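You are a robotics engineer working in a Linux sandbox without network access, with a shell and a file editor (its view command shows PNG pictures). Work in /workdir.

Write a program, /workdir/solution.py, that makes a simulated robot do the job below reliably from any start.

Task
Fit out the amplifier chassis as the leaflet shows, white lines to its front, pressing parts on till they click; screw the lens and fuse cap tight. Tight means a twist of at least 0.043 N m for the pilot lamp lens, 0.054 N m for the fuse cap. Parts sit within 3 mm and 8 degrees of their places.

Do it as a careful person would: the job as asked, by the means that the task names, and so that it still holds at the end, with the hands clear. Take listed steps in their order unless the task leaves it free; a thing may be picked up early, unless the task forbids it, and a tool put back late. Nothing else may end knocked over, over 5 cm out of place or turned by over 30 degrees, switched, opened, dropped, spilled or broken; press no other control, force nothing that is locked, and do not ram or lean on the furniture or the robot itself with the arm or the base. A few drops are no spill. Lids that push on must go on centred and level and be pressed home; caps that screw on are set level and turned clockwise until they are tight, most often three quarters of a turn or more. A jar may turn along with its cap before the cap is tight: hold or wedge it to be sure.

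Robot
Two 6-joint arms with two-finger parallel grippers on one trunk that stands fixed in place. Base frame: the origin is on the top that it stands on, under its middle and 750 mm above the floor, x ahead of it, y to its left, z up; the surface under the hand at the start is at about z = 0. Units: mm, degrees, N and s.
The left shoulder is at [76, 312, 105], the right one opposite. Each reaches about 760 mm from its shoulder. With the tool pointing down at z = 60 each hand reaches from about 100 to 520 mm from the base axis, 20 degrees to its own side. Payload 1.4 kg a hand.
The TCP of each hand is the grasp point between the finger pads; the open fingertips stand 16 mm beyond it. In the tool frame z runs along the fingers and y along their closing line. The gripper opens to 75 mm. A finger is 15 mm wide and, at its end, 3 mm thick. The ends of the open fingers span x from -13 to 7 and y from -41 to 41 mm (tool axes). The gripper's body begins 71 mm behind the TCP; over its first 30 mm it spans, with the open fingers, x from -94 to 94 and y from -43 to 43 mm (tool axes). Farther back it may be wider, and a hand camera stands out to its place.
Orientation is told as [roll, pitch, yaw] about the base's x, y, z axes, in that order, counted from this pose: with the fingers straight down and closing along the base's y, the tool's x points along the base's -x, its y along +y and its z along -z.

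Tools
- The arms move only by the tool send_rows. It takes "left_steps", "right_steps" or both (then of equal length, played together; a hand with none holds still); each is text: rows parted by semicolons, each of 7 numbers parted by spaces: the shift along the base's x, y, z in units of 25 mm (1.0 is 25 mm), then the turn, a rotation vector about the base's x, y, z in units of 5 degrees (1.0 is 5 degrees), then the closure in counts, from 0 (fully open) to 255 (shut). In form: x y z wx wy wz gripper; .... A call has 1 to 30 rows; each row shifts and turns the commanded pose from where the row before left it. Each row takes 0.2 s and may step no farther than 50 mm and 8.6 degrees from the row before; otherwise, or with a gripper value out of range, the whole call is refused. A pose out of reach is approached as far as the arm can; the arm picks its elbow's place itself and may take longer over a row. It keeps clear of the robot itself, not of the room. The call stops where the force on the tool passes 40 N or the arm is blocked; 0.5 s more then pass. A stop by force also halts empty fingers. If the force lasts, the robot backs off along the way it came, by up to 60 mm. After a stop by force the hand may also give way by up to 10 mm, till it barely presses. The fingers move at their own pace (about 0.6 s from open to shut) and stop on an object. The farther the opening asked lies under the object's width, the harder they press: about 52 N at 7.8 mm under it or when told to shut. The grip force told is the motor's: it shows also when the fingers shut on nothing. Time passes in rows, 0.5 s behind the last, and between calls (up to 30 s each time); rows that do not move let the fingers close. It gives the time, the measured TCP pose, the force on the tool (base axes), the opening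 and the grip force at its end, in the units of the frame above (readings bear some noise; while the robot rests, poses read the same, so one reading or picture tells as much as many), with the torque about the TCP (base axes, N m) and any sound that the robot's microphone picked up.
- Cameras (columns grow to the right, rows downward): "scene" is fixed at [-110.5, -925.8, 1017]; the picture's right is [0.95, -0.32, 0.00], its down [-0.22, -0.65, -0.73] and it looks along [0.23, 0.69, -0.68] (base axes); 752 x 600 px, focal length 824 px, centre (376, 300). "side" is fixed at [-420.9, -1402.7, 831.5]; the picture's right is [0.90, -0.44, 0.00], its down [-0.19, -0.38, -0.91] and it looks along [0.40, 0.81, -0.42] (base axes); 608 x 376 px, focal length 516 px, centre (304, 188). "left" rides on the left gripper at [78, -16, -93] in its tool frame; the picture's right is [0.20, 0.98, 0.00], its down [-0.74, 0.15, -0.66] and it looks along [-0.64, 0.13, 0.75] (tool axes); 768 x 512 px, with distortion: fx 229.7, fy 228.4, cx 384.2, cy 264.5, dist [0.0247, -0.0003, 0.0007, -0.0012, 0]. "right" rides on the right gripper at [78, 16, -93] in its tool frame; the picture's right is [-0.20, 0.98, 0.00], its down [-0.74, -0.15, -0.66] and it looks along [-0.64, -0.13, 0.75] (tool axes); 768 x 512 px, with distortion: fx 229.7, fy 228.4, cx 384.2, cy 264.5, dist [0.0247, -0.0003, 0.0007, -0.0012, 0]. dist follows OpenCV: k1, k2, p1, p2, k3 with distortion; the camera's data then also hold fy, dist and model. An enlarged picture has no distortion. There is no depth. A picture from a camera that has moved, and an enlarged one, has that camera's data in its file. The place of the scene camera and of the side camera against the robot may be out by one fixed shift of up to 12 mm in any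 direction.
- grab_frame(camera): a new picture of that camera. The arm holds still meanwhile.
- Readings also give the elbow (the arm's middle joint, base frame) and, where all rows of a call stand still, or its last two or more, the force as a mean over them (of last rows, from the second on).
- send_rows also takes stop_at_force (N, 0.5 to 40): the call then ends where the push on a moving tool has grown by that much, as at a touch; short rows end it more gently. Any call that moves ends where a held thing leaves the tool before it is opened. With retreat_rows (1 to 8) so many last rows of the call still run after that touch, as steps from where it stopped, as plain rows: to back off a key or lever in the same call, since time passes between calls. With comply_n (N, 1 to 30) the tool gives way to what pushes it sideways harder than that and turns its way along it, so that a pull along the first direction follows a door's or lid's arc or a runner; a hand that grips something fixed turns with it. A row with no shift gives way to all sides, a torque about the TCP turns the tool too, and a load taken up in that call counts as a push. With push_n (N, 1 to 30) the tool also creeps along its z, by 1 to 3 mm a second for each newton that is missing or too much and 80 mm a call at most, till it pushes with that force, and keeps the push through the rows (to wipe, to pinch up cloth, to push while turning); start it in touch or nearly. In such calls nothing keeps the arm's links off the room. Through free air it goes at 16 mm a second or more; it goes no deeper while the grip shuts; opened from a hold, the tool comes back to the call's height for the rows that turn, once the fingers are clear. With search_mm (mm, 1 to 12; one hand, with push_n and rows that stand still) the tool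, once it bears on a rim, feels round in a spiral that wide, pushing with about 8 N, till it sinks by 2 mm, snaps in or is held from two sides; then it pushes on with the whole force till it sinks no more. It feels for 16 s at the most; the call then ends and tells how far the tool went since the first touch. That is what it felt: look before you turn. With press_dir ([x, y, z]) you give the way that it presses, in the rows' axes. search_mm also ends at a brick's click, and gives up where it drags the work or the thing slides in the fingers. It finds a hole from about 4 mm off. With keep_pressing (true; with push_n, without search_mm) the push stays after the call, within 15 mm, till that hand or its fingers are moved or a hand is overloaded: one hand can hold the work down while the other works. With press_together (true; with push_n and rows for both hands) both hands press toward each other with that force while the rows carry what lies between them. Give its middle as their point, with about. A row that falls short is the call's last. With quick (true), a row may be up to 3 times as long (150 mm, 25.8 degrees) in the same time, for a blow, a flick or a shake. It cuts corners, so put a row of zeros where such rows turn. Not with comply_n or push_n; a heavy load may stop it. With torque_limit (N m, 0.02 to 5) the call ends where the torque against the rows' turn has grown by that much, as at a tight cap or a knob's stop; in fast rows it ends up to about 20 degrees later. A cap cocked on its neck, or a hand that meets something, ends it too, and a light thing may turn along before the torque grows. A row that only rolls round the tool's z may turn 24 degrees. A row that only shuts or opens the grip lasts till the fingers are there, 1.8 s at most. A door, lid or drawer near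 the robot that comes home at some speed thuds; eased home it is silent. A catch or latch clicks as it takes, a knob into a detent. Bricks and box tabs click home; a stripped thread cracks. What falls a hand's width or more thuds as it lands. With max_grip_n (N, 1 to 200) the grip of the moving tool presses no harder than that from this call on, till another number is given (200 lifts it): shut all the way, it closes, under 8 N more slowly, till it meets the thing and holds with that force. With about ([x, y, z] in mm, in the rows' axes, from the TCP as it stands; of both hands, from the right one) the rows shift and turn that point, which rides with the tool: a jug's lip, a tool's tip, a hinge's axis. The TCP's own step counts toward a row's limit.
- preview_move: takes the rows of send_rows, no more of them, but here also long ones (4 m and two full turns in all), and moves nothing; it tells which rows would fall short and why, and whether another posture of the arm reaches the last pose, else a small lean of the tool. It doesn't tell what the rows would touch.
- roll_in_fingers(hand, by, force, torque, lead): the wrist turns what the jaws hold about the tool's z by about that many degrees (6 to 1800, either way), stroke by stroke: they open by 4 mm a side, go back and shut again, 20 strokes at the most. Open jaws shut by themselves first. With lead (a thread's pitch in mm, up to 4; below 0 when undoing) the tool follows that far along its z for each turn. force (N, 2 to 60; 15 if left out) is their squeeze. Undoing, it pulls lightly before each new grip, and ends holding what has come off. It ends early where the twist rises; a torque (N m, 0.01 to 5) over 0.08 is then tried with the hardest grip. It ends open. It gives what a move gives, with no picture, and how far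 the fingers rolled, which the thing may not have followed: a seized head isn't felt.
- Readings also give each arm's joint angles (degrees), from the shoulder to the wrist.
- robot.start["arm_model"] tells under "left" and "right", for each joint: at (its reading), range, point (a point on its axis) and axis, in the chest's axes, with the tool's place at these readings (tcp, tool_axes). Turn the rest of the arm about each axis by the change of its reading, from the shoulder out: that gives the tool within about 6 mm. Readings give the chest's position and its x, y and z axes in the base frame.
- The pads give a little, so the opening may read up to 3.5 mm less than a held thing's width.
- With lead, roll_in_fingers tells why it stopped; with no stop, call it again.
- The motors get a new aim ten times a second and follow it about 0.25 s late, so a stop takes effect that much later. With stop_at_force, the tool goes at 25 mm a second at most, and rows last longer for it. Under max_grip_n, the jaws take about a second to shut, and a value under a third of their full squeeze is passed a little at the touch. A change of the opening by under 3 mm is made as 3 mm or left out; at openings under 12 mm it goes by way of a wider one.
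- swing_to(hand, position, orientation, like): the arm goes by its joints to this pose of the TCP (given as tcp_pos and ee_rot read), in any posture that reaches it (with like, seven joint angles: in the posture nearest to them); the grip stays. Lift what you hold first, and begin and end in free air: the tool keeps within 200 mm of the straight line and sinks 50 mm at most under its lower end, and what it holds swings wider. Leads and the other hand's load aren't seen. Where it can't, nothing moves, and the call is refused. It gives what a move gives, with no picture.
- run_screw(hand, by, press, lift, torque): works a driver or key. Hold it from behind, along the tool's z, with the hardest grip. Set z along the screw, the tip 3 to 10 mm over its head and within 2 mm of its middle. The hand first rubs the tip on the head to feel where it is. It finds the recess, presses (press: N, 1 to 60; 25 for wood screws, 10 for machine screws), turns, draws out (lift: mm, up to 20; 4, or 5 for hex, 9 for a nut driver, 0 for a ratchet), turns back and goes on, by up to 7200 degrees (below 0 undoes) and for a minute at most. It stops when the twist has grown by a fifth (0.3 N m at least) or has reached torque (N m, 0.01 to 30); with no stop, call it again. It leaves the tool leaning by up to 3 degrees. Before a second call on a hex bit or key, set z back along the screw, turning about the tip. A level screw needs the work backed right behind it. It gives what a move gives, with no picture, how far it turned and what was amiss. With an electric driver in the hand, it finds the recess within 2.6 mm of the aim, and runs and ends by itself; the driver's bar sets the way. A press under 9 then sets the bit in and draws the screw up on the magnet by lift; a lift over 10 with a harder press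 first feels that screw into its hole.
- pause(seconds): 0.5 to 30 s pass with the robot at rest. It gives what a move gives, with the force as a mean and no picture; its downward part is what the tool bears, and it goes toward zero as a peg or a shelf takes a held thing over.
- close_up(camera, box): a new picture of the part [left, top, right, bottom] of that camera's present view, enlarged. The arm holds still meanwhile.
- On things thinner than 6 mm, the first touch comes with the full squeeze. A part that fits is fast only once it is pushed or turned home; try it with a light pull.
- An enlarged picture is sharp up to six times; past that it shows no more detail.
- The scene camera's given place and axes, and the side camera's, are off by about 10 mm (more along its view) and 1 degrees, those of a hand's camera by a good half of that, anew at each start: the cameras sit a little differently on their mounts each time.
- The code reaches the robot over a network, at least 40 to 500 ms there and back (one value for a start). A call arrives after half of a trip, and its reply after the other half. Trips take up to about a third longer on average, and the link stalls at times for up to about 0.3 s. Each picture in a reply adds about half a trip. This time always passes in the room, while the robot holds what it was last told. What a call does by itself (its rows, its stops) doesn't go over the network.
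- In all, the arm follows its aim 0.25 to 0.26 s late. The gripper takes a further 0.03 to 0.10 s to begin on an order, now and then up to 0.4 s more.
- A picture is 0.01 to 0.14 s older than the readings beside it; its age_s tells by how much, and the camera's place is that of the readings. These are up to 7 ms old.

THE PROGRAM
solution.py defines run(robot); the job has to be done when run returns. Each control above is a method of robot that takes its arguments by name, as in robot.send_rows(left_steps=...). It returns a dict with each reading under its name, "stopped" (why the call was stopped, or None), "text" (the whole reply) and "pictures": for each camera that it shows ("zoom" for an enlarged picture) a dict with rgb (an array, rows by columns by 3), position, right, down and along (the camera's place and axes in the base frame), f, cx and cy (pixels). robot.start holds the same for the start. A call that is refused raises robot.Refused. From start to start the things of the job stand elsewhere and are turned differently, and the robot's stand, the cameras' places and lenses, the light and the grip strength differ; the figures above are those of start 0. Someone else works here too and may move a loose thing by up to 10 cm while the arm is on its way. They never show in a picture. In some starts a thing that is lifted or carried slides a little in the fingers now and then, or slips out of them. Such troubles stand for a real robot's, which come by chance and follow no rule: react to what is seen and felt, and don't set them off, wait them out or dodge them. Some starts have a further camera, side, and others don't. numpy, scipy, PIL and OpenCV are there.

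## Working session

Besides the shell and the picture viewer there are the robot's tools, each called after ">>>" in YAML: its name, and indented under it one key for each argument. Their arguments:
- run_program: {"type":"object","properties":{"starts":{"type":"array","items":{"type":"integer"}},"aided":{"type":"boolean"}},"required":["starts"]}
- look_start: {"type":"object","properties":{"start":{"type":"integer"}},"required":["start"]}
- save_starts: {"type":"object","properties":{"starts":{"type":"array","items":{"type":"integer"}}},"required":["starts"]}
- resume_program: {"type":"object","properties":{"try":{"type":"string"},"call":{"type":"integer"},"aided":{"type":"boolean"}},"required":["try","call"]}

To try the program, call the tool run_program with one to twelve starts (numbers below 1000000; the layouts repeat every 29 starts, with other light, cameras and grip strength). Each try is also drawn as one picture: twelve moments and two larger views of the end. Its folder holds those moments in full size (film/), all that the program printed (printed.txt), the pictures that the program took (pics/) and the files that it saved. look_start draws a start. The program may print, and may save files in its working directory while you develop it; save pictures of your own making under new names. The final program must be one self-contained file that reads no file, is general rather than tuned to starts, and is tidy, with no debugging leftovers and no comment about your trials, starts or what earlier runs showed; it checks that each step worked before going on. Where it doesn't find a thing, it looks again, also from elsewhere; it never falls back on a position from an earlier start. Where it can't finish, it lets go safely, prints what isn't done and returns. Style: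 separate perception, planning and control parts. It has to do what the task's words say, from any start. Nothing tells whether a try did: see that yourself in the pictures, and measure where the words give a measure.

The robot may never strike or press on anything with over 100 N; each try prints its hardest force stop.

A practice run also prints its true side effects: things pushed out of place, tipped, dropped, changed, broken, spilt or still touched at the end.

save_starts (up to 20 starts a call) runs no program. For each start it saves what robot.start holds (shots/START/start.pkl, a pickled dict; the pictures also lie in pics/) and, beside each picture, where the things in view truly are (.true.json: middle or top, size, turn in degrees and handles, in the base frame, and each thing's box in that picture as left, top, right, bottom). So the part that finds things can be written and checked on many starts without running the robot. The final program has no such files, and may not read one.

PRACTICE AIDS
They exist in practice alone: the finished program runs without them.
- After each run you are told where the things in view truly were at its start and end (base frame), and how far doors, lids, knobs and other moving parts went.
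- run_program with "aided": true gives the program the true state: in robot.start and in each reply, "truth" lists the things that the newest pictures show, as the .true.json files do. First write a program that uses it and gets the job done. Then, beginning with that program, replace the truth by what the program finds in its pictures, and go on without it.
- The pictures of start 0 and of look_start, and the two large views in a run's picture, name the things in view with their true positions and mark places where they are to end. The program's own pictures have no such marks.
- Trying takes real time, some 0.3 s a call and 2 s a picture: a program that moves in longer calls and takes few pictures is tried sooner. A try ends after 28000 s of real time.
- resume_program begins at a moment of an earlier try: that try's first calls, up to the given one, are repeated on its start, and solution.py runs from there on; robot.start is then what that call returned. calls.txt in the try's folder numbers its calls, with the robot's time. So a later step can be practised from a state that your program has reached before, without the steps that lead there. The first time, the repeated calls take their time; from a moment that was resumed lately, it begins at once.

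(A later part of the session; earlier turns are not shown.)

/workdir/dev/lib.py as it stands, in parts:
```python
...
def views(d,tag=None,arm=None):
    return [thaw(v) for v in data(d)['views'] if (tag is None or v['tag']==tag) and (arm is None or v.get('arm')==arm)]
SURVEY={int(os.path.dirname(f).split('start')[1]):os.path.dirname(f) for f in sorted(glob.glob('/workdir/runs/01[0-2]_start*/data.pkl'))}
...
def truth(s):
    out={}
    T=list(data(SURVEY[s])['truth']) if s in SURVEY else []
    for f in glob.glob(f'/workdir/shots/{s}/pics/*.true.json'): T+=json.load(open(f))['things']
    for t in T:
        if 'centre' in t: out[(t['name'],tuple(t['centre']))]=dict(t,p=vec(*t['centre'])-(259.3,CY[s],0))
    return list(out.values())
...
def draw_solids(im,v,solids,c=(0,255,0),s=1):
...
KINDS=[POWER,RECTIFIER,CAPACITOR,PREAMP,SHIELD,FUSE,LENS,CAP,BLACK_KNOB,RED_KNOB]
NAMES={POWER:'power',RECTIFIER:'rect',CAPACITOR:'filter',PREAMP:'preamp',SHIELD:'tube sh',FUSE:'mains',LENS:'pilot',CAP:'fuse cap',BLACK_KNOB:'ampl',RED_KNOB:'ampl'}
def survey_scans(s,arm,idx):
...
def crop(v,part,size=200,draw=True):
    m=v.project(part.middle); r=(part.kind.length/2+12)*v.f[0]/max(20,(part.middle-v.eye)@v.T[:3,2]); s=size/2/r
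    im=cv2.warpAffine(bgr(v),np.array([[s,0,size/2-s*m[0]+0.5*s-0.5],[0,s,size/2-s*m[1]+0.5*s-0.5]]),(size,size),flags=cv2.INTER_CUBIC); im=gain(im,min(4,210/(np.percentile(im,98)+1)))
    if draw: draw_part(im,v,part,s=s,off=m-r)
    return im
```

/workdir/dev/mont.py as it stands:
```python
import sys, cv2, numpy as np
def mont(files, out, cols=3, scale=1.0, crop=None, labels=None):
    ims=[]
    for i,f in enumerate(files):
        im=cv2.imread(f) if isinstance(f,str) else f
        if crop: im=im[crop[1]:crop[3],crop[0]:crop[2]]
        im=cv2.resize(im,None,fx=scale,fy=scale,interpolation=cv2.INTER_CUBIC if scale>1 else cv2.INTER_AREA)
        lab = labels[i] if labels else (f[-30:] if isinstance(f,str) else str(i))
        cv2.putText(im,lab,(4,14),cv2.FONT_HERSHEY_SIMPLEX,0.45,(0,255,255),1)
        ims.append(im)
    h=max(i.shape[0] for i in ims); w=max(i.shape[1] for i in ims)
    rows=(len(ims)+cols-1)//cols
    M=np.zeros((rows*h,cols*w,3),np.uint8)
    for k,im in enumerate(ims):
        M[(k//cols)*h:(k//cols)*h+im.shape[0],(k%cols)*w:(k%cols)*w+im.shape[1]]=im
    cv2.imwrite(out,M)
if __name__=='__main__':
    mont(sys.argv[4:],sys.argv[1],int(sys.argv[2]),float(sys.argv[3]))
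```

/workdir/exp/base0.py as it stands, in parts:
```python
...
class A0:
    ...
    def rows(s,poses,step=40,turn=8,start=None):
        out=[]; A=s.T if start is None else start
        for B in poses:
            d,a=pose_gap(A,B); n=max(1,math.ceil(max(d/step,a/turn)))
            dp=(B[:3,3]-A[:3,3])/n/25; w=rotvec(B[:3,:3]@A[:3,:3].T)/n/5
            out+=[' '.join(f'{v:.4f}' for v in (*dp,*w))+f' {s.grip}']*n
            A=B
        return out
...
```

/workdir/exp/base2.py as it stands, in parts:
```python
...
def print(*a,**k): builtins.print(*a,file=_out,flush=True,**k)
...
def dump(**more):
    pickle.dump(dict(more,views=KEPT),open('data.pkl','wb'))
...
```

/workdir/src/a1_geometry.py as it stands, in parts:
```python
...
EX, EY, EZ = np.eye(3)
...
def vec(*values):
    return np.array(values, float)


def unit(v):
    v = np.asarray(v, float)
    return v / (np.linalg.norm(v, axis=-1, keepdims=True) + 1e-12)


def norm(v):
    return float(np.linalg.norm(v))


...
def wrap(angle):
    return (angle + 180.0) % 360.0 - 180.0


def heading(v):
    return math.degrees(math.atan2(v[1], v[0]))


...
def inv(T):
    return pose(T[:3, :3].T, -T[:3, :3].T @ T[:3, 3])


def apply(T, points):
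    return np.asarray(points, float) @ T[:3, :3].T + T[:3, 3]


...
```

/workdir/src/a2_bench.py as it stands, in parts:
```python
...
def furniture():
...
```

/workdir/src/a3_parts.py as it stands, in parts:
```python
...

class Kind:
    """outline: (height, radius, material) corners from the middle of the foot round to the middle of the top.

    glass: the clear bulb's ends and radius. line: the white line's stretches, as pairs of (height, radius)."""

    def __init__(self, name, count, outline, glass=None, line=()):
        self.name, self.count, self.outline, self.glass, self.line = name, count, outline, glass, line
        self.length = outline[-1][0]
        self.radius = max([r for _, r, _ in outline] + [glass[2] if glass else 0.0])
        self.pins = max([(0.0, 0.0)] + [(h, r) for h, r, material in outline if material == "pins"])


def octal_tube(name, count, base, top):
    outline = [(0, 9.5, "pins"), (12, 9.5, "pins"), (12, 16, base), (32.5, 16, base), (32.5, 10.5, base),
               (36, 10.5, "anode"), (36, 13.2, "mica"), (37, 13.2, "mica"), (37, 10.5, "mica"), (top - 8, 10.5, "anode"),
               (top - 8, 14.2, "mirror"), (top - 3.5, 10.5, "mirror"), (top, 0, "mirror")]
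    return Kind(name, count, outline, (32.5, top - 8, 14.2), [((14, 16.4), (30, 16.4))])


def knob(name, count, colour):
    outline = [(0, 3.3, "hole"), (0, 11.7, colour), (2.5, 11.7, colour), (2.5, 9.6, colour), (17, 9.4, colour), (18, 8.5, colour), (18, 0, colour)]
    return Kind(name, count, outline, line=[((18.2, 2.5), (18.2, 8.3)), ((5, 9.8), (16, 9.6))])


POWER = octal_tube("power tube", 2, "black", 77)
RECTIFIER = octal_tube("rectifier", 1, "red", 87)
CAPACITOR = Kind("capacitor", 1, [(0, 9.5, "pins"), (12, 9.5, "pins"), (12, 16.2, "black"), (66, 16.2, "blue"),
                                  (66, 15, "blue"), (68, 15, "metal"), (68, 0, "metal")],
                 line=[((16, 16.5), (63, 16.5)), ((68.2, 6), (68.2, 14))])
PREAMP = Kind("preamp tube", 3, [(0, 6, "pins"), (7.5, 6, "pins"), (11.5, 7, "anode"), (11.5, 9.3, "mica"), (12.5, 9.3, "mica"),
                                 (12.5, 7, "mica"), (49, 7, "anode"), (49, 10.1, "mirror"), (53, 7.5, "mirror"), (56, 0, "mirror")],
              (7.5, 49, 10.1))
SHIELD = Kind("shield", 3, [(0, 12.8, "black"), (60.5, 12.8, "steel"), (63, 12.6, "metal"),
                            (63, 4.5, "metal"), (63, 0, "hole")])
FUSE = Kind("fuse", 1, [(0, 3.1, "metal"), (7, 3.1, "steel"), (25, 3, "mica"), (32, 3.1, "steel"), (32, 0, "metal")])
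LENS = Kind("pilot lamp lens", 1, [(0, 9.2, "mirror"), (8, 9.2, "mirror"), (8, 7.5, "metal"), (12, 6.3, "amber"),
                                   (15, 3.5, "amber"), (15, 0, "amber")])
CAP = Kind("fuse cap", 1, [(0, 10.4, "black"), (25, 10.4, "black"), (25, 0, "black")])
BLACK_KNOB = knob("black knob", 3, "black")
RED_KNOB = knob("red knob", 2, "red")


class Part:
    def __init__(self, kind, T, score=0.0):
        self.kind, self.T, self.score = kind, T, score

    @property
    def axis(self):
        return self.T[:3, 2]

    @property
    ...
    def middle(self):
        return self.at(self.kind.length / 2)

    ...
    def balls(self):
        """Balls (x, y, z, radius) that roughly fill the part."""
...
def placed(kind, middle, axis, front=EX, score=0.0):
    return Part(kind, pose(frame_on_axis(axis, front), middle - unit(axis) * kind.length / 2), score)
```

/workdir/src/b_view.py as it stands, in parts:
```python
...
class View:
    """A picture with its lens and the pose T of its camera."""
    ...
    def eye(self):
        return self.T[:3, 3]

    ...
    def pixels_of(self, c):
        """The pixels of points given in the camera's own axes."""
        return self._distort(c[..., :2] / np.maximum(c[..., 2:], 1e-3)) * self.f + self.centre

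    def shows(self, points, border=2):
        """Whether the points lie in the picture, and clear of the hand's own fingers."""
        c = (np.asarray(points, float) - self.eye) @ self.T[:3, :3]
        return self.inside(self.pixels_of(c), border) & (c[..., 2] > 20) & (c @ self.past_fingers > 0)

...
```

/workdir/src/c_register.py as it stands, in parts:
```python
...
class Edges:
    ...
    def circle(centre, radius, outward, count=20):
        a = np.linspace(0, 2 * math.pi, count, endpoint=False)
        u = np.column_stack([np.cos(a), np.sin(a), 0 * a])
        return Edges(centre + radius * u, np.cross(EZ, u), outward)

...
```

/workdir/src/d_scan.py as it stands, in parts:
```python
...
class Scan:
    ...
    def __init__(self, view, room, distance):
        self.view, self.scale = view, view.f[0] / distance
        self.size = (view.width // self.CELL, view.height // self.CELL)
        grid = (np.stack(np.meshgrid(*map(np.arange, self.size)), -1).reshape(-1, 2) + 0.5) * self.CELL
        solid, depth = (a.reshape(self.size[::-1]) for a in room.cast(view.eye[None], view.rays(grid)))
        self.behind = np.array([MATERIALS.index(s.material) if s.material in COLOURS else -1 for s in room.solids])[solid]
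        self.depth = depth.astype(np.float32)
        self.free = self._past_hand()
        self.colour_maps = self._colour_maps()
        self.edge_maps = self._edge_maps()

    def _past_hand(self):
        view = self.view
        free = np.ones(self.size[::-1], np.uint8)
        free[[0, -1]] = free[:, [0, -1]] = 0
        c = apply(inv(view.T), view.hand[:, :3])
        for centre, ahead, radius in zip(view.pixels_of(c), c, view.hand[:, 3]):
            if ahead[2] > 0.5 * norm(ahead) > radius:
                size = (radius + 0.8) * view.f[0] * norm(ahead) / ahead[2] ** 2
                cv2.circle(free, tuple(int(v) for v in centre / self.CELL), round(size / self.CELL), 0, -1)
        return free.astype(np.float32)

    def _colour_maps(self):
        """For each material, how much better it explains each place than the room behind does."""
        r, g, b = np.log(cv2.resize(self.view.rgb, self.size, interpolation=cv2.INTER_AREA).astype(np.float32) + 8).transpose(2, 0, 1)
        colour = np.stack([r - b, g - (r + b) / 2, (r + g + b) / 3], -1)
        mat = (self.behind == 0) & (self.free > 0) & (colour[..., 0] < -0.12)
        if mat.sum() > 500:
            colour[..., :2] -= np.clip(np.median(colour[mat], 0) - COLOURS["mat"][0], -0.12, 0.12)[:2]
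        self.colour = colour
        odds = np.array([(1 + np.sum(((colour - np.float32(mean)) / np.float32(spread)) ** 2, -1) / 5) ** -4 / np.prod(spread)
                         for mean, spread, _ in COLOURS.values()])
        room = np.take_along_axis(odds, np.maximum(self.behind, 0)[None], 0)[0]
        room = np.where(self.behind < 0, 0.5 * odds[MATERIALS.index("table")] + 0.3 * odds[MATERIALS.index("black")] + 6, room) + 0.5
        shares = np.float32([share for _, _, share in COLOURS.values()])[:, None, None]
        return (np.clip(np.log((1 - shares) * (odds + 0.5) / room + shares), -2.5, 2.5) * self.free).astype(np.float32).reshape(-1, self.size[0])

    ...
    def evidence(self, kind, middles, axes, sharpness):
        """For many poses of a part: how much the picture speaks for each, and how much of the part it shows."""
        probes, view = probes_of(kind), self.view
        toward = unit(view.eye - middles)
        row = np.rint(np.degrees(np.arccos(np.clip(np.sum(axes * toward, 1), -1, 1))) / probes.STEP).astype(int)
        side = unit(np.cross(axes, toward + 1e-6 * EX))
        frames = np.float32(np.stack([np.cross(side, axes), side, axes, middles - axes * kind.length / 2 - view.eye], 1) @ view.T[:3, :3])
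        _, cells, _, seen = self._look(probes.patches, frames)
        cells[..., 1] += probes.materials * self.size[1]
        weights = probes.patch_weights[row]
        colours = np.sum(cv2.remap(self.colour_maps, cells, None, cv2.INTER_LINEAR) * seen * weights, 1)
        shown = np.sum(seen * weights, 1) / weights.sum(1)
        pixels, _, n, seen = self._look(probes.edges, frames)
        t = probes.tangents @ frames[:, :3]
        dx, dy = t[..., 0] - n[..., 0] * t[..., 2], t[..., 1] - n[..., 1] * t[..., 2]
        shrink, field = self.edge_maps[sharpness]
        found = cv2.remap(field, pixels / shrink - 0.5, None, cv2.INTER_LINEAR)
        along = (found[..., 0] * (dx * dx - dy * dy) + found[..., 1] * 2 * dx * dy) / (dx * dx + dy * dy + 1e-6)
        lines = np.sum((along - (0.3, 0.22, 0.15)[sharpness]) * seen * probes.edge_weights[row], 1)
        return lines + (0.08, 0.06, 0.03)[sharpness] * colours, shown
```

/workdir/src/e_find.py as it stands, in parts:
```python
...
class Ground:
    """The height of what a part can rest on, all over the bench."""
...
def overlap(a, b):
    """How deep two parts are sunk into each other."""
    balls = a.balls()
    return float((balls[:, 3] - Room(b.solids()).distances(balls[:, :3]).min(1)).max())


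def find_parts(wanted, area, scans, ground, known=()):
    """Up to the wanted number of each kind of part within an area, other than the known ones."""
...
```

View /workdir/v/m1.png

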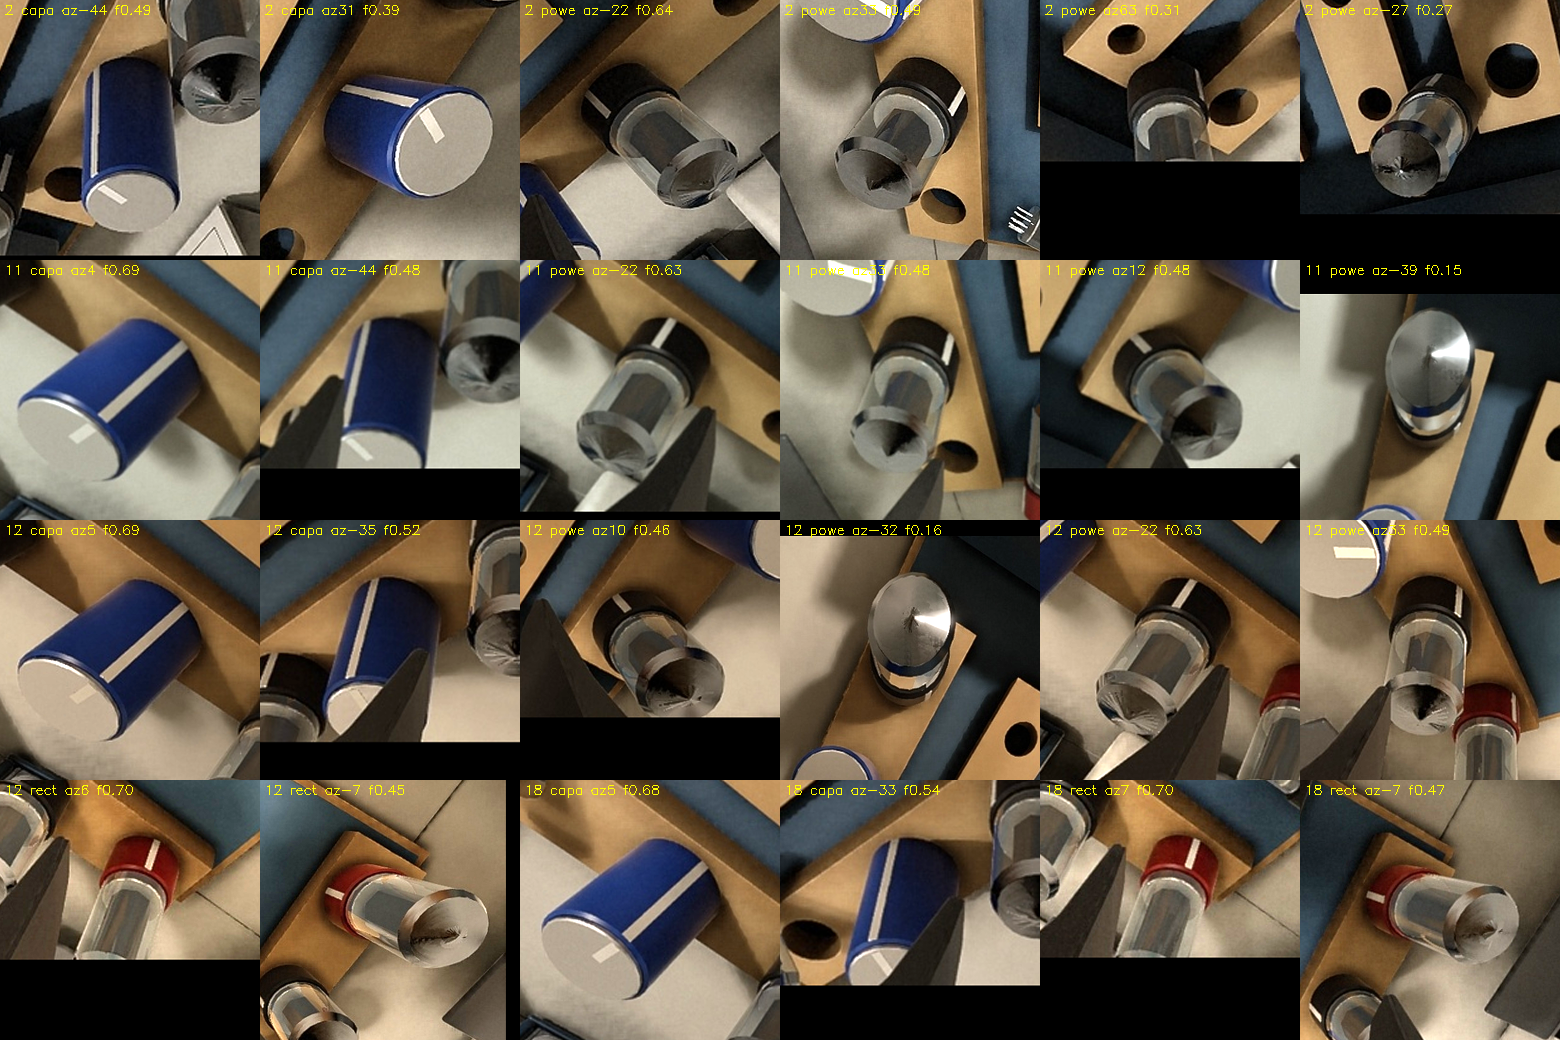

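```bash
cd /workdir; cat > dev/t26.py <<'E'
exec(open('/workdir/dev/lib.py').read())
res=pickle.load(open('dev/found.pkl','rb')); ims=[]; labs=[]
for (s,arm),L in res.items():
    T=truth(s); o=[]
    for n,P,sc in L:
        k=next(k for k in KINDS if k.name==n); p=Part(k,P)
        t=min((t for t in T if t['name'].startswith(NAMES[k])),key=lambda t:norm(t['p']-p.middle),default=None)
        if t and p.tilt>60 and norm(t['p']-p.middle)<4: o.append(f"{n[:3]} {wrap(heading(p.axis)-t['yaw']):.0f}")
    print(s,arm,o)
for s in (0,5,9,22):
    scans=survey_scans(s,'right',range(3,12)); seen=set()
    for n,P,sc in res[s,'right']:
        k=next(k for k in KINDS if k.name==n); p=Part(k,P)
        if (n,p.tilt>45) in seen or (k is SHIELD and p.tilt<45): continue
        seen.add((n,p.tilt>45))
        best=sorted(scans,key=lambda c:-(c.evidence(k,p.middle[None],p.axis[None],1)[1][0]>0.8)*(1.2-unit(c.view.eye-p.middle)[2])/norm(c.view.eye-p.middle))[:1]
        for c in best: ims.append(crop(c.view,p,260,False)); labs.append(f'{s} {n[:9]} t{p.tilt:.0f}')
mont(ims[:24],'v/m1.png',6,1,labels=labs)
E
python dev/t26.py
```

```text
0 left ['rec 0', 'cap -64', 'pow 92', 'pow 93', 'pre -90', 'pre -108']
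0 right ['shi -90']
1 left ['cap -90', 'pre -90', 'pre 90', 'pre -91']
1 right ['shi -90', 'shi 90', 'shi -91']
2 left ['rec -74', 'pre -90', 'pre 91', 'pre -92']
2 right ['shi -91', 'shi -90']
3 left ['rec -87', 'cap 90', 'pow -90', 'pre 90', 'pre -90', 'pre 90']
3 right ['shi -90', 'shi -91']
4 left ['pow -77', 'rec 94', 'pre -90', 'pre 89', 'pre -90']
4 right ['shi -90', 'shi -90']
5 left ['pow 77', 'cap -90', 'rec 92', 'pre -90', 'pre 90', 'pre 89']
5 right ['shi -90', 'shi -90']
6 left ['rec -1', 'cap -109']
6 right ['shi -90', 'shi -90']
7 left ['cap 88', 'pow 93', 'pre -91', 'pre 90']
7 right ['shi -89']
9 left ['cap 90', 'rec 1', 'pow -84', 'pre 89', 'pre -89', 'pre 88']
9 right ['shi -89']
10 left ['rec -80', 'cap -90', 'pow 97', 'pre -90', 'pow 88', 'pre 90']
10 right ['shi -90']
11 left ['rec 84', 'pre -89', 'pre -90', 'pre -89']
11 right ['shi -90']
12 left ['pre 89', 'pre -94', 'pre 89']
12 right ['shi -90']
18 left ['pow -86', 'pre 90', 'pre -90']
18 right ['shi -60']
22 left ['rec -89', 'pow 86', 'pre 91', 'pre 94', 'pre 91']
22 right ['shi -90', 'shi -89']
23 left ['rec -0', 'pow 1', 'pre -94', 'pre 77']
23 right ['shi -89', 'shi -88']Traceback (most recent call last):
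  File "/workdir/dev/t26.py", line 16, in <module>
    best=sorted(scans,key=lambda c:-(c.evidence(k,p.middle[None],p.axis[None],1)[1][0]>0.8)*(1.2-unit(c.view.eye-p.middle)[2])/norm(c.view.eye-p.middle))[:1]
         ~~~~~~^^^^^^^^^^^^^^^^^^^^^^^^^^^^^^^^^^^^^^^^^^^^^^^^^^^^^^^^^^^^^^^^^^^^^^^^^^^^^^^^^^^^^^^^^^^^^^^^^^^^^^^^^^^^^^^^^^^^^^^^^^^^^^^^^^^^^^^^^^
  File "/workdir/dev/t26.py", line 16, in <lambda>
    best=sorted(scans,key=lambda c:-(c.evidence(k,p.middle[None],p.axis[None],1)[1][0]>0.8)*(1.2-unit(c.view.eye-p.middle)[2])/norm(c.view.eye-p.middle))[:1]
                                   ^^^^^^^^^^^^^^^^^^^^^^^^^^^^^^^^^^^^^^^^^^^^^^^^^^^^^^^^
TypeError: The numpy boolean negative, the `-` operator, is not supported, use the `~` operator or the logical_not function instead.
```

View /workdir/v/m1.png

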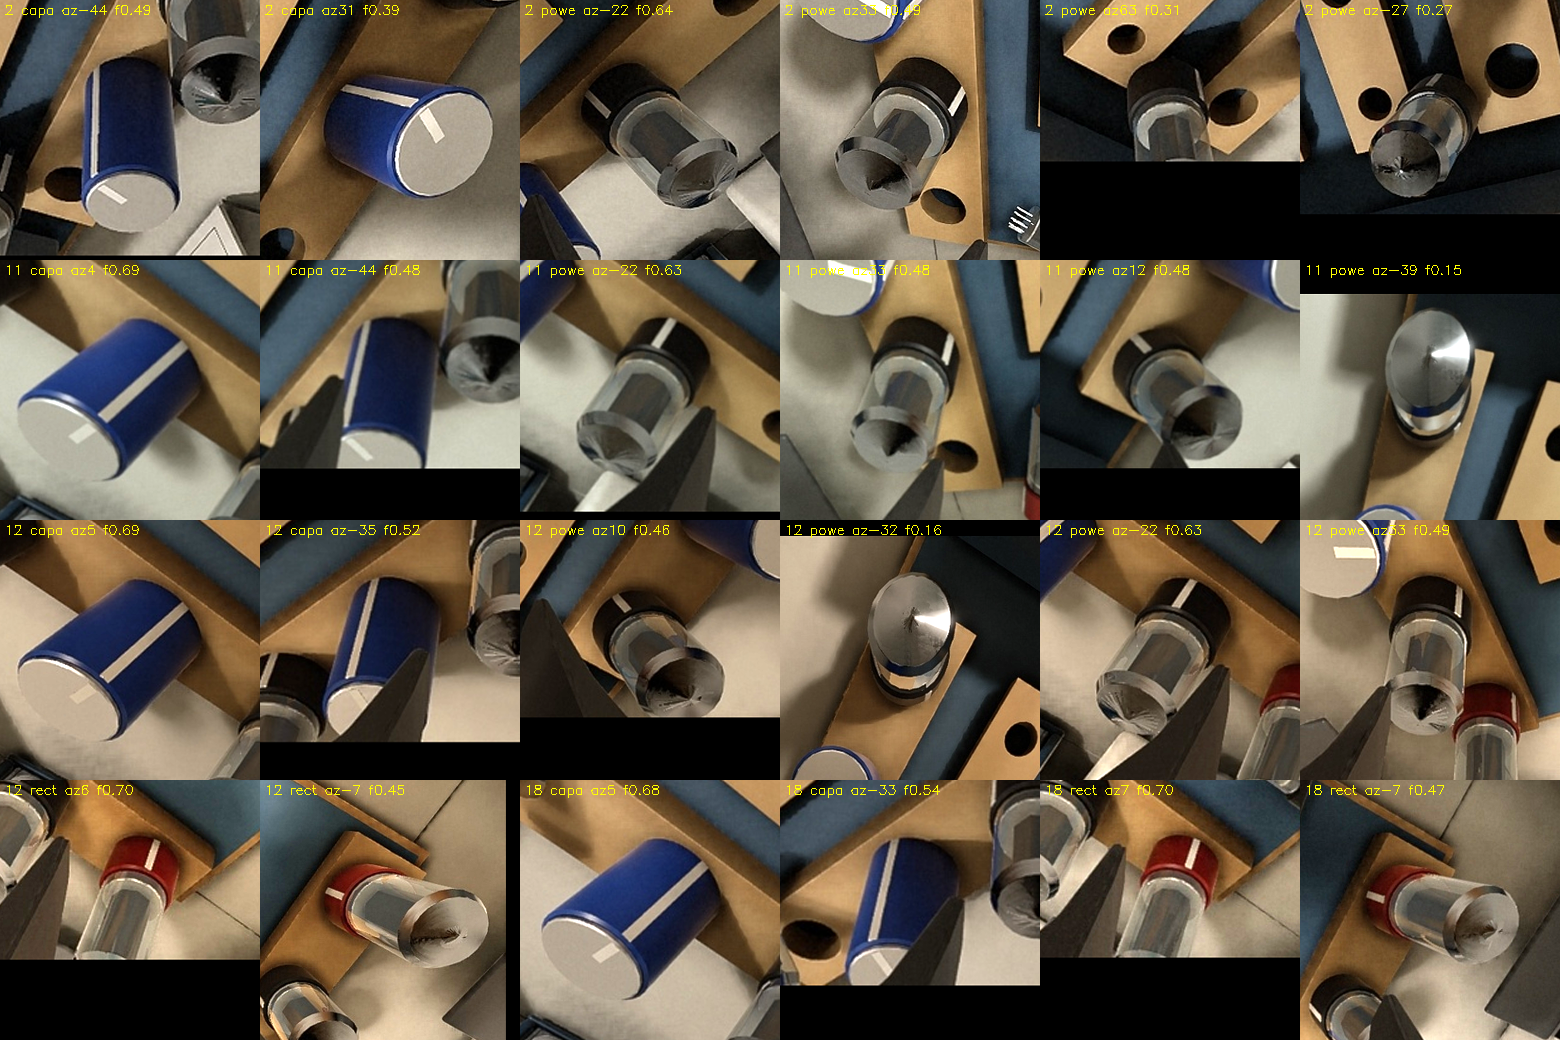

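```bash
cd /workdir; sed -i 's/key=lambda c:-(c.evidence(k,p.middle\[None\],p.axis\[None\],1)\[1\]\[0\]>0.8)/key=lambda c:-1.0*(c.evidence(k,p.middle[None],p.axis[None],1)[1][0]>0.8)/; s/for s in (0,5,9,22)/for s in (0,1,5,9,22)/' dev/t26.py; python dev/t26.py >/dev/null
```

```text
(no output)
```

View /workdir/v/m1.png

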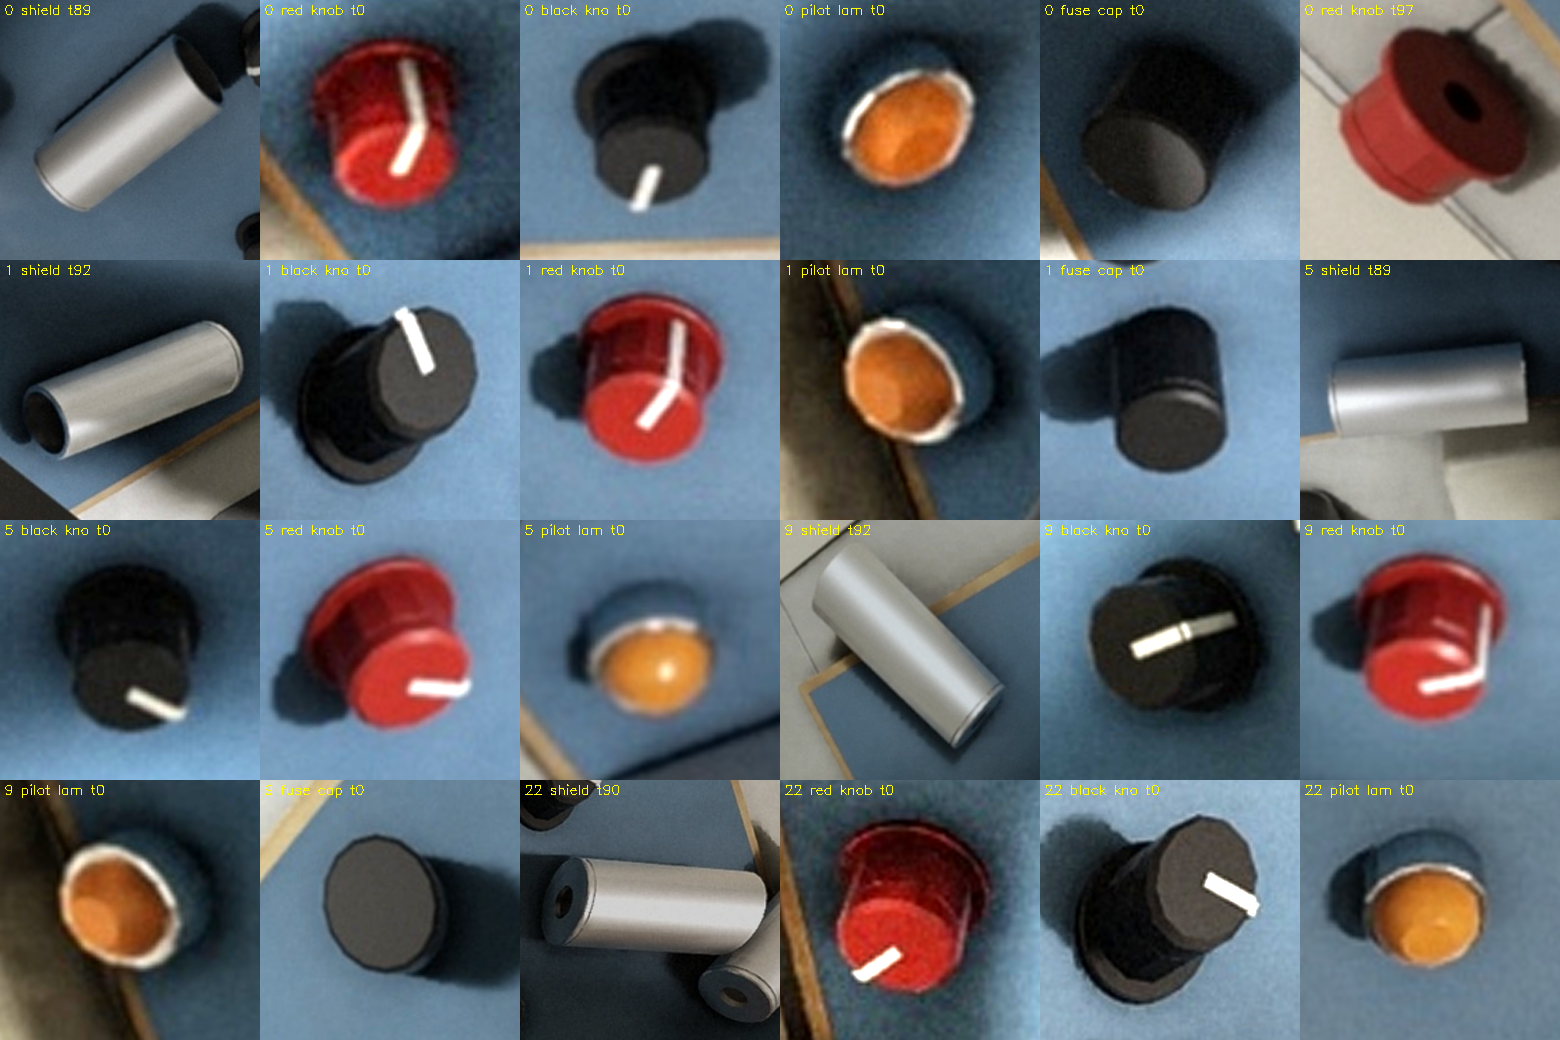

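```bash
cd /workdir; cat > dev/t27.py <<'E'
exec(open('/workdir/dev/lib.py').read())
ims=[];labs=[]
for s,c in ((0,(158,486,16)),(5,(161,485,15)),(6,(154,453,15)),(23,(165,441,15))):
    V=[v for v in views(SURVEY[s],'zoom','left')]; p=placed(Kind('x',1,[(0,1,'metal'),(130,0,'metal')]),vec(*c),EZ)
    V=sorted([v for v in V if v.shows(vec(*c)[None],40)[0]],key=lambda v:norm(v.eye-c))[:4]
    for v in V:
        v2=View.__new__(View); v2.__dict__.update(v.__dict__); im=np.ascontiguousarray(v.rgb.copy()); draw_solids(im,v,furniture()[1:3],(0,255,0)); v2.rgb=im
        ims.append(crop(v2,p,390,False)); labs.append(f'{s} eye {v.eye.round()}')
mont(ims,'v/m1.png',4,1,labels=labs)
E
python dev/t27.py
```

```text
(no output)
```

View /workdir/v/m1.png

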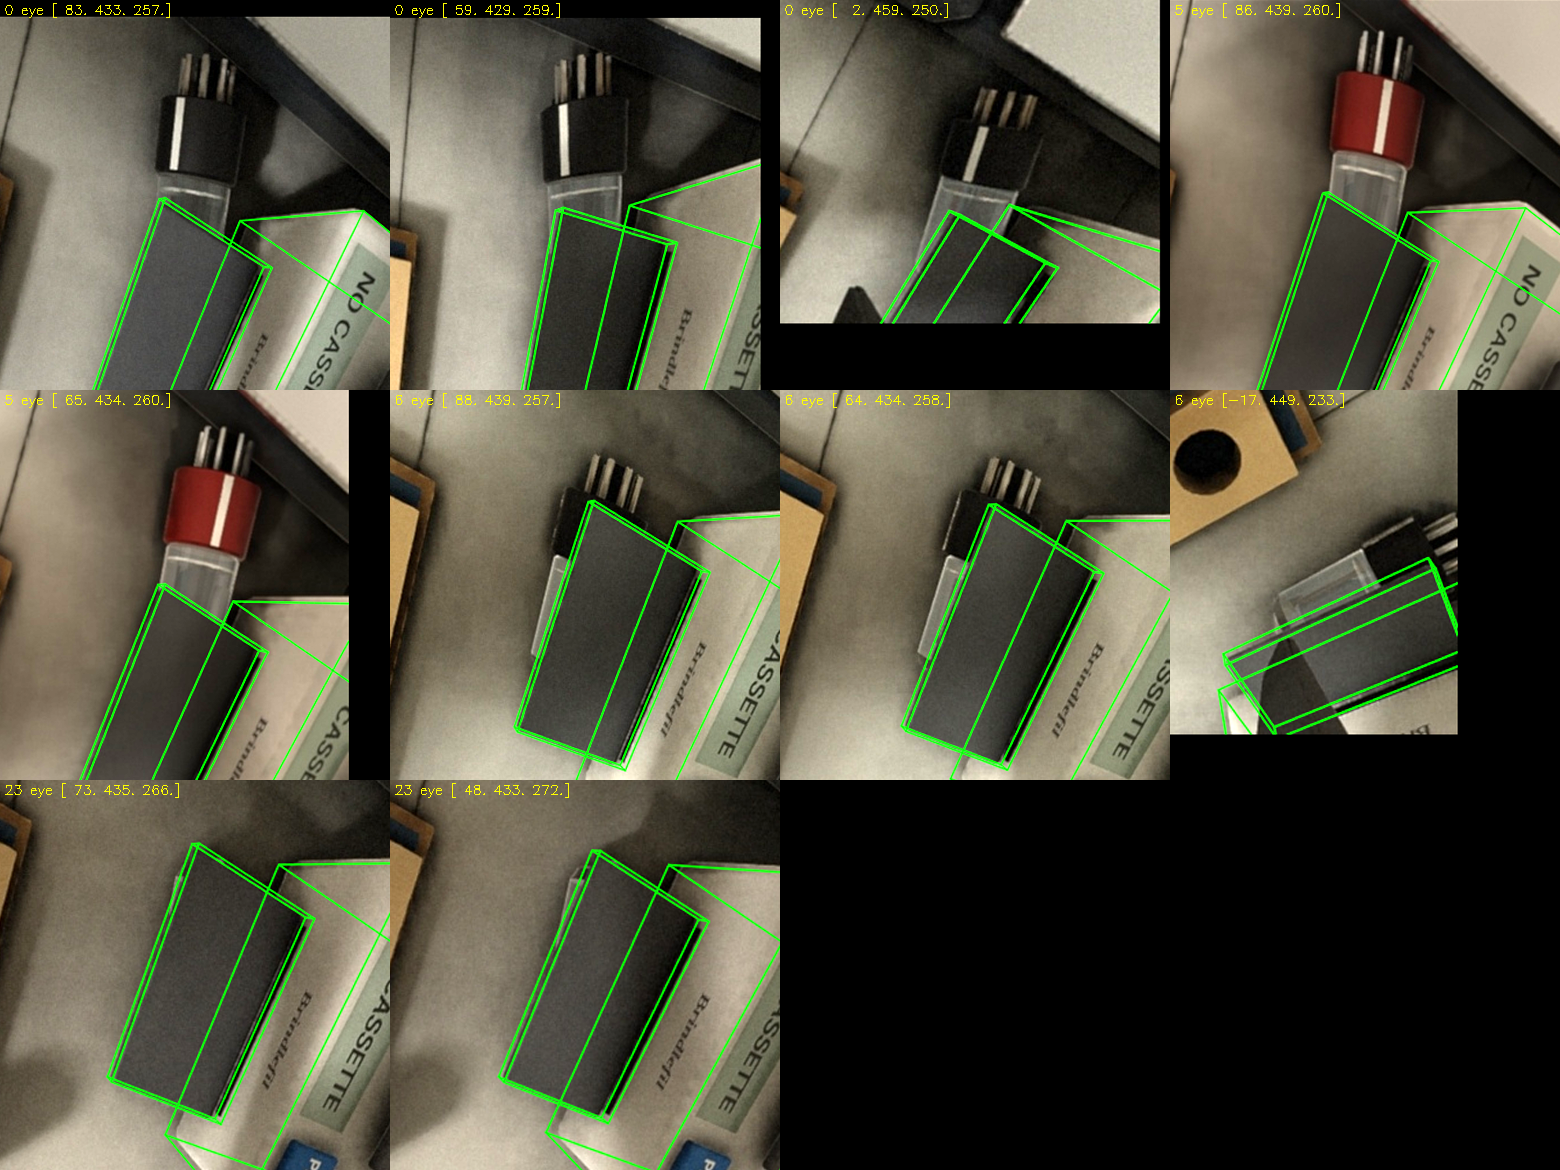

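```bash
cd /workdir
git add -A >/dev/null 2>&1; git commit -qm "detection" ; cat .gitignore
python - <<'E'
import re
p='/workdir/src/a3_parts.py'; s=open(p).read()
a=s.index('class Kind:'); b=s.index('class Part:')
s=s[:a]+'''class Kind:
    """outline: (height, radius, material) corners from the middle of the foot round to the middle of the top.

    glass: the clear bulb's ends and radius.
    line: the white line's stretches, each with two ends as (height, radius), a width and a contrast."""

    def __init__(self, name, count, outline, glass=None, line=()):
        self.name, self.count, self.outline, self.glass, self.line = name, count, outline, glass, line
        self.length = outline[-1][0]
        self.radius = max([r for _, r, _ in outline] + [glass[2] if glass else 0.0])
        self.pins = max([(0.0, 0.0)] + [(h, r) for h, r, material in outline if material == "pins"])

    def girth(self, heights):
        """The radius that fingers would meet at these heights."""
        steps = [h + 1e-3 * i for i, (h, _, _) in enumerate(self.outline)]
        radii = np.interp(heights, steps, [r for _, r, _ in self.outline], 0, 0)
        if self.glass:
            radii = np.where((heights > self.glass[0]) & (heights < self.glass[1]), self.glass[2], radii)
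        return radii


def octal_tube(name, count, base, top):
    outline = [(0, 9.5, "pins"), (12, 9.5, "pins"), (12, 16, base), (32.5, 16, base), (32.5, 8.5, base),
               (36, 8.5, "anode"), (36, 12, "mica"), (37, 12, "mica"), (37, 8.5, "mica"), (top - 14, 8.5, "anode"),
               (top - 8, 8.5, "mica"), (top - 8, 14.2, "mirror"), (top - 4, 12, "mirror"), (top, 0, "mirror")]
    return Kind(name, count, outline, (32.5, top - 8, 14.2), [((15, 16.2), (28, 16.2), 2.6, 1.0)])


def knob(name, count, colour):
    outline = [(0, 3.3, "hole"), (0, 11.7, colour), (2.5, 11.7, colour), (2.5, 9.6, colour), (17, 9.4, colour),
               (18, 8.5, colour), (18, 0, colour)]
    return Kind(name, count, outline, line=[((18.2, 3), (18.2, 8.5), 2.0, 1.0), ((6, 9.7), (16, 9.7), 2.0, 1.0)])


POWER = octal_tube("power tube", 2, "black", 77)
RECTIFIER = octal_tube("rectifier", 1, "red", 87)
CAPACITOR = Kind("capacitor", 1, [(0, 9.5, "pins"), (12, 9.5, "pins"), (12, 16.2, "black"), (66, 16.2, "blue"),
                                  (66, 15, "blue"), (68, 15, "metal"), (68, 0, "metal")],
                 line=[((18, 16.3), (61, 16.3), 2.6, 1.3), ((68.2, 6), (68.2, 12), 2.6, 0.15)])
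PREAMP = Kind("preamp tube", 3, [(0, 6, "pins"), (7.5, 6, "pins"), (11.5, 6.2, "anode"), (11.5, 9, "mica"),
                                 (12.5, 9, "mica"), (12.5, 6.2, "mica"), (43, 6.2, "anode"), (49, 6.2, "mica"),
                                 (49, 10.1, "mirror"), (53, 7.5, "mirror"), (56, 0, "mirror")], (7.5, 49, 10.1))
SHIELD = Kind("shield", 3, [(0, 12.8, "black"), (60.5, 12.8, "steel"), (63, 12.6, "metal"),
                            (63, 4.5, "metal"), (63, 0, "hole")])
FUSE = Kind("fuse", 1, [(0, 3.1, "metal"), (7, 3.1, "steel"), (25, 3, "mica"), (32, 3.1, "steel"), (32, 0, "metal")])
LENS = Kind("pilot lamp lens", 1, [(0, 9.2, "mirror"), (8, 9.2, "mirror"), (8, 7.5, "metal"), (12, 6.3, "amber"),
                                   (15, 3.5, "amber"), (15, 0, "amber")])
CAP = Kind("fuse cap", 1, [(0, 10.4, "black"), (25, 10.4, "black"), (25, 0, "black")])
BLACK_KNOB = knob("black knob", 3, "black")
RED_KNOB = knob("red knob", 2, "red")


'''+s[b:]
open(p,'w').write(s)
E
python dev/t22.py 0,5,9,23
```

```text
0 l 0.7+13.0s 7 rec212 cap199 pow144 pow148 pre126 pre106 pre64 | next []
0 r 1.0+5.3s 10 shi178 red98 bla106 bla108 shi86 pil76 bla94 shi83 fus66 red59![-51.0, -483.0, 11.0]t97/d90t0 | next []
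5 l 0.7+13.6s 7 pow201 cap178 pow177 rec164 pre118 pre106 pre84 | next [('rec', 82)]
5 r 0.5+5.2s 8 shi158 shi146 bla114 red109 bla106 bla104 shi71 pil65 | next []
9 l 0.7+14.1s 7 cap239 rec193 pow195 pow185 pre113 pre108 pre37![118.0, 538.0, 12.0]t97/d225t90 | next [('pre', 46), ('pre', 35)]
9 r 0.9+5.0s 10 shi114 bla109 red114 bla106 bla88 red79![-83.0, -362.0, 18.0]t0/d59t0 pil73 shi64 shi66 fus61 | next [('shi', 83)]
23 l 0.7+14.5s 6 rec225 pow206 cap160 pre110 pre116 pre59![115.0, 538.0, 11.0]t87/d198t90 | next []
23 r 0.6+5.4s 10 shi176 bla118 red109![-71.0, -289.0, 19.0]t0/d88t0 bla112 bla112 red107 shi91 pil81 fus82 shi82 | next [('shi', 59)]bash: git: command not found
cat: .gitignore: No such file or directory
```

```bash
cd /workdir; python - <<'E'
p='/workdir/src/d_scan.py'; s=open(p).read()
old=s[s.index('    def _past_hand(self):'):s.index('    def _colour_maps(self):')]
new='''    def cover(self, balls, spare=0.0):
        """Leaves out what these balls (x, y, z, radius) hide."""
        view = self.view
        c = apply(inv(view.T), balls[:, :3])
        for centre, ahead, radius in zip(view.pixels_of(c), c, balls[:, 3]):
            if ahead[2] > 0.5 * norm(ahead) > radius:
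                size = (radius + spare) * view.f[0] * norm(ahead) / ahead[2] ** 2
                cv2.circle(self.free, tuple(int(v) for v in centre / self.CELL), round(size / self.CELL), 0, -1)

'''
s=s.replace(old,new).replace('''        self.free = self._past_hand()
''','''        self.free = np.pad(np.ones(np.subtract(self.size[::-1], 2), np.float32), 1)
        self.cover(view.hand, 0.8)
''').replace("        self.colour = colour\n","")
s=s.replace('''        lines = np.sum((along - (0.3, 0.22, 0.15)[sharpness]) * seen * probes.edge_weights[row], 1)
        return lines + (0.08, 0.06, 0.03)[sharpness] * colours, shown
''','''        lines = np.sum((along - (0.3, 0.22, 0.15)[sharpness]) * seen * probes.edge_weights[row], 1)
        self.dbg = (lines, np.sum(seen * probes.edge_weights[row], 1), colours, shown * weights.sum(1))
        return lines + (0.08, 0.06, 0.03)[sharpness] * colours, shown
''')
open(p,'w').write(s)
E
cat > dev/t28.py <<'E'
exec(open('/workdir/dev/lib.py').read())
ground=Ground(); rows=[]
for s in [int(a) for a in sys.argv[1].split(',')]:
    T=truth(s)
    for arm,idx,area,kinds in(('left',[4,5,6,7,8,9,10],(-125,190,205,550),[POWER,RECTIFIER,CAPACITOR,PREAMP]),('right',[3,4,5,6,7,8],(-135,125,-520,-95),[SHIELD,LENS,CAP,BLACK_KNOB,RED_KNOB])):
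        scans=survey_scans(s,arm,idx)
        found,options=find_parts({k:k.count for k in kinds},area,scans,ground)
        rest=sorted([o for o in options if all(overlap(o,p)<5 for p in found)],key=lambda o:-o.score)[:4]
        for tag,p in [('F',p) for p in found]+[('x',p) for p in rest]:
            t=min((t for t in T if t['name'].startswith(NAMES[p.kind])),key=lambda t:norm(t['p']-p.middle),default=None); d=norm(t['p']-p.middle) if t else 999
            D=[]
            for c in scans: c.evidence(p.kind,p.middle[None],p.axis[None],1); D.append(np.ravel(c.dbg))
            l,L,c,A=np.sum(D,0)
            rows.append((p.kind.name,tag if d<4 else tag+'?',s,round(p.tilt),round(p.score),round(l/L,2),round(c/A,2),round((l+0.06*c)/L,2),p.middle.round()))
pickle.dump(rows,open(f'dev/rows{sys.argv[2]}.pkl','wb'))
E
python dev/t28.py 0,1,2,3,4,5,6 a & python dev/t28.py 7,9,10,11,12,18,22,23 b; wait
python - <<'E'
import pickle,numpy as np
R=pickle.load(open('/workdir/dev/rowsa.pkl','rb'))+pickle.load(open('/workdir/dev/rowsb.pkl','rb'))
for k in sorted({r[0] for r in R}):
    for up in (1,0):
        t=np.array([r[4:8] for r in R if r[0]==k and r[1]=='F' and (r[3]<30)==up])
        if len(t): print(k,'up' if up else 'lying',len(t),'min',t.min(0),'med',np.median(t,0))
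    for r in sorted([r for r in R if r[0]==k and r[1]!='F' and not ('knob' in k and r[1]=='F?' and r[7]>0.5)],key=lambda r:-r[7])[:7]: print('     ',*r[1:])
E
```

```text
black knob up 40 min [88.    0.46  1.37  0.66] med [106.      0.535   1.77    0.765]
capacitor up 7 min [132.     0.6    0.88   0.95] med [152.     0.67   1.2    1.06]
capacitor lying 8 min [165.     0.47   1.43   1.11] med [206.5     0.565   1.97    1.375]
fuse cap up 13 min [4.8e+01 5.1e-01 1.0e-02 7.1e-01] med [61.    0.57  1.21  0.87]
pilot lamp lens up 15 min [65.    0.47  1.39  0.6 ] med [78.    0.54  1.61  0.69]
power tube up 16 min [135.     0.41   0.68   0.58] med [174.5     0.475   0.955   0.66 ]
power tube lying 12 min [121.     0.34   0.45   0.49] med [178.      0.395   1.425   0.735]
      x? 1 102 122 0.32 0.96 0.53 [110. 544.  17.]
      x? 1 95 100 0.36 0.72 0.53 [112. 553.  16.]
      x? 3 94 133 0.3 0.76 0.47 [108. 548.  15.]
      x? 1 94 117 0.28 0.38 0.37 [117. 541.  16.]
      F? 6 89 58 0.24 0.46 0.35 [120. 541.  16.]
      x? 3 94 69 0.19 0.22 0.26 [117. 542.  15.]
preamp tube up 6 min [52.    0.2   1.22  0.4 ] med [59.     0.255  1.475  0.45 ]
preamp tube lying 37 min [73.    0.27  0.25  0.43] med [107.     0.37   2.23   0.7 ]
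      x? 22 91 84 0.59 nan 0.59 [116. 538.  12.]
      F? 9 97 37 0.53 nan 0.53 [118. 538.  12.]
      x? 22 94 81 0.51 nan 0.51 [117. 538.  11.]
      x? 18 92 101 0.48 -1.46 0.47 [117. 538.  10.]
      F? 23 87 59 0.48 -1.41 0.47 [115. 538.  11.]
      x? 18 89 89 0.44 -1.46 0.43 [122. 538.  10.]
      x? 4 89 84 0.43 -0.69 0.42 [115. 538.  12.]
rectifier up 4 min [162.     0.46   0.8    0.62] med [170.5     0.485   0.93    0.65 ]
rectifier lying 11 min [137.     0.36   0.66   0.54] med [215.     0.43   2.03   0.86]
      x? 5 99 82 0.33 0.65 0.49 [111. 551.  18.]
red knob up 18 min [98.    0.52  1.72  0.76] med [110.5     0.58    1.955   0.82 ]
shield up 21 min [64.    0.4   0.12  0.54] med [80.    0.51  0.5   0.64]
shield lying 24 min [58.    0.42 -0.3   0.41] med [160.      0.505   1.95    1.28 ]
      x? 3 92 84 0.39 -0.21 0.32 [ -88. -473.   13.]
      x? 22 98 64 0.39 -0.2 0.32 [ 125. -160.   16.]
      x? 9 90 83 0.37 -0.21 0.31 [ -87. -473.   13.]
      x? 7 90 61 0.24 0.14 0.3 [ -87. -473.   12.]
      x? 12 94 69 0.36 -0.2 0.29 [ -88. -473.   14.]
      x? 18 90 65 0.37 -0.21 0.29 [ -88. -473.   12.]
      x? 23 89 59 0.26 -0.0 0.26 [ -89. -472.   13.]/workdir/dev/t28.py:14: RuntimeWarning: invalid value encountered in scalar divide
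  rows.append((p.kind.name,tag if d<4 else tag+'?',s,round(p.tilt),round(p.score),round(l/L,2),round(c/A,2),round((l+0.06*c)/L,2),p.middle.round()))
```

```bash
cd /workdir; cat > dev/t29.py <<'E'
exec(open('/workdir/dev/lib.py').read())
ims=[];labs=[]
for d,idx in (('runs/023_start75',None),('runs/023_start46',None),('runs/022_start12',None)):
    V=views(d); print(d,[(i,v.tag,v.kind[:4]) for i,v in enumerate(V)][:14])
V=views('runs/023_start75')
for i in (0,1,5):
    v=V[i]; p=Part(PREAMP,v.part)
    for dr in (False,True): ims.append(crop(v,p,400,dr)); labs.append(v.tag)
res=pickle.load(open('dev/found.pkl','rb'))
scans=survey_scans(0,'left',range(4,11))
p=[Part(PREAMP,T) for n,T,s in res[0,'left'] if n=='preamp tube' and T[2,2]>0.9][0]
for c in sorted(scans,key=lambda c:-c.evidence(p.kind,p.middle[None],p.axis[None],1)[1][0])[:3]:
    for dr in (False,True): ims.append(crop(c.view,p,400,dr)); labs.append('survey')
mont(ims,'v/m1.png',4,1,labels=labs)
E
python dev/t29.py
```

```text
runs/023_start75 [(0, 'before', 'prea'), (1, 'down', 'prea'), (2, 'push2', 'prea'), (3, 'spiral', 'prea'), (4, 'push25', 'prea'), (5, 'after', 'prea'), (6, 'before', 'shie'), (7, 'after', 'shie'), (8, 'before', 'shie'), (9, 'z-5', 'shie'), (10, 'z-15', 'shie'), (11, 'z-30', 'shie'), (12, 'z-45', 'shie'), (13, 'z-52', 'shie')]
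runs/023_start46 [(0, 'before', 'fuse'), (1, 'spiral', 'fuse'), (2, 'after', 'fuse'), (3, 'before', 'fuse'), (4, 'over', 'fuse'), (5, 'push2', 'fuse'), (6, 'spiral', 'fuse'), (7, 'stroke0', 'fuse'), (8, 'stroke1', 'fuse'), (9, 'stroke2', 'fuse'), (10, 'stroke3', 'fuse'), (11, 'stroke4', 'fuse'), (12, 'stroke5', 'fuse'), (13, 'stroke6', 'fuse')]
runs/022_start12 [(0, 'before', 'fuse'), (1, 'down', 'fuse'), (2, 'spiral', 'fuse'), (3, 'pushed', 'fuse'), (4, 'after', 'fuse'), (5, 'before', 'fuse'), (6, 'over', 'fuse'), (7, 'down', 'fuse'), (8, 'push2', 'fuse'), (9, 'spiral', 'fuse'), (10, 'turn', 'fuse'), (11, 'turn', 'fuse'), (12, 'turn', 'fuse'), (13, 'turn', 'fuse')]
```

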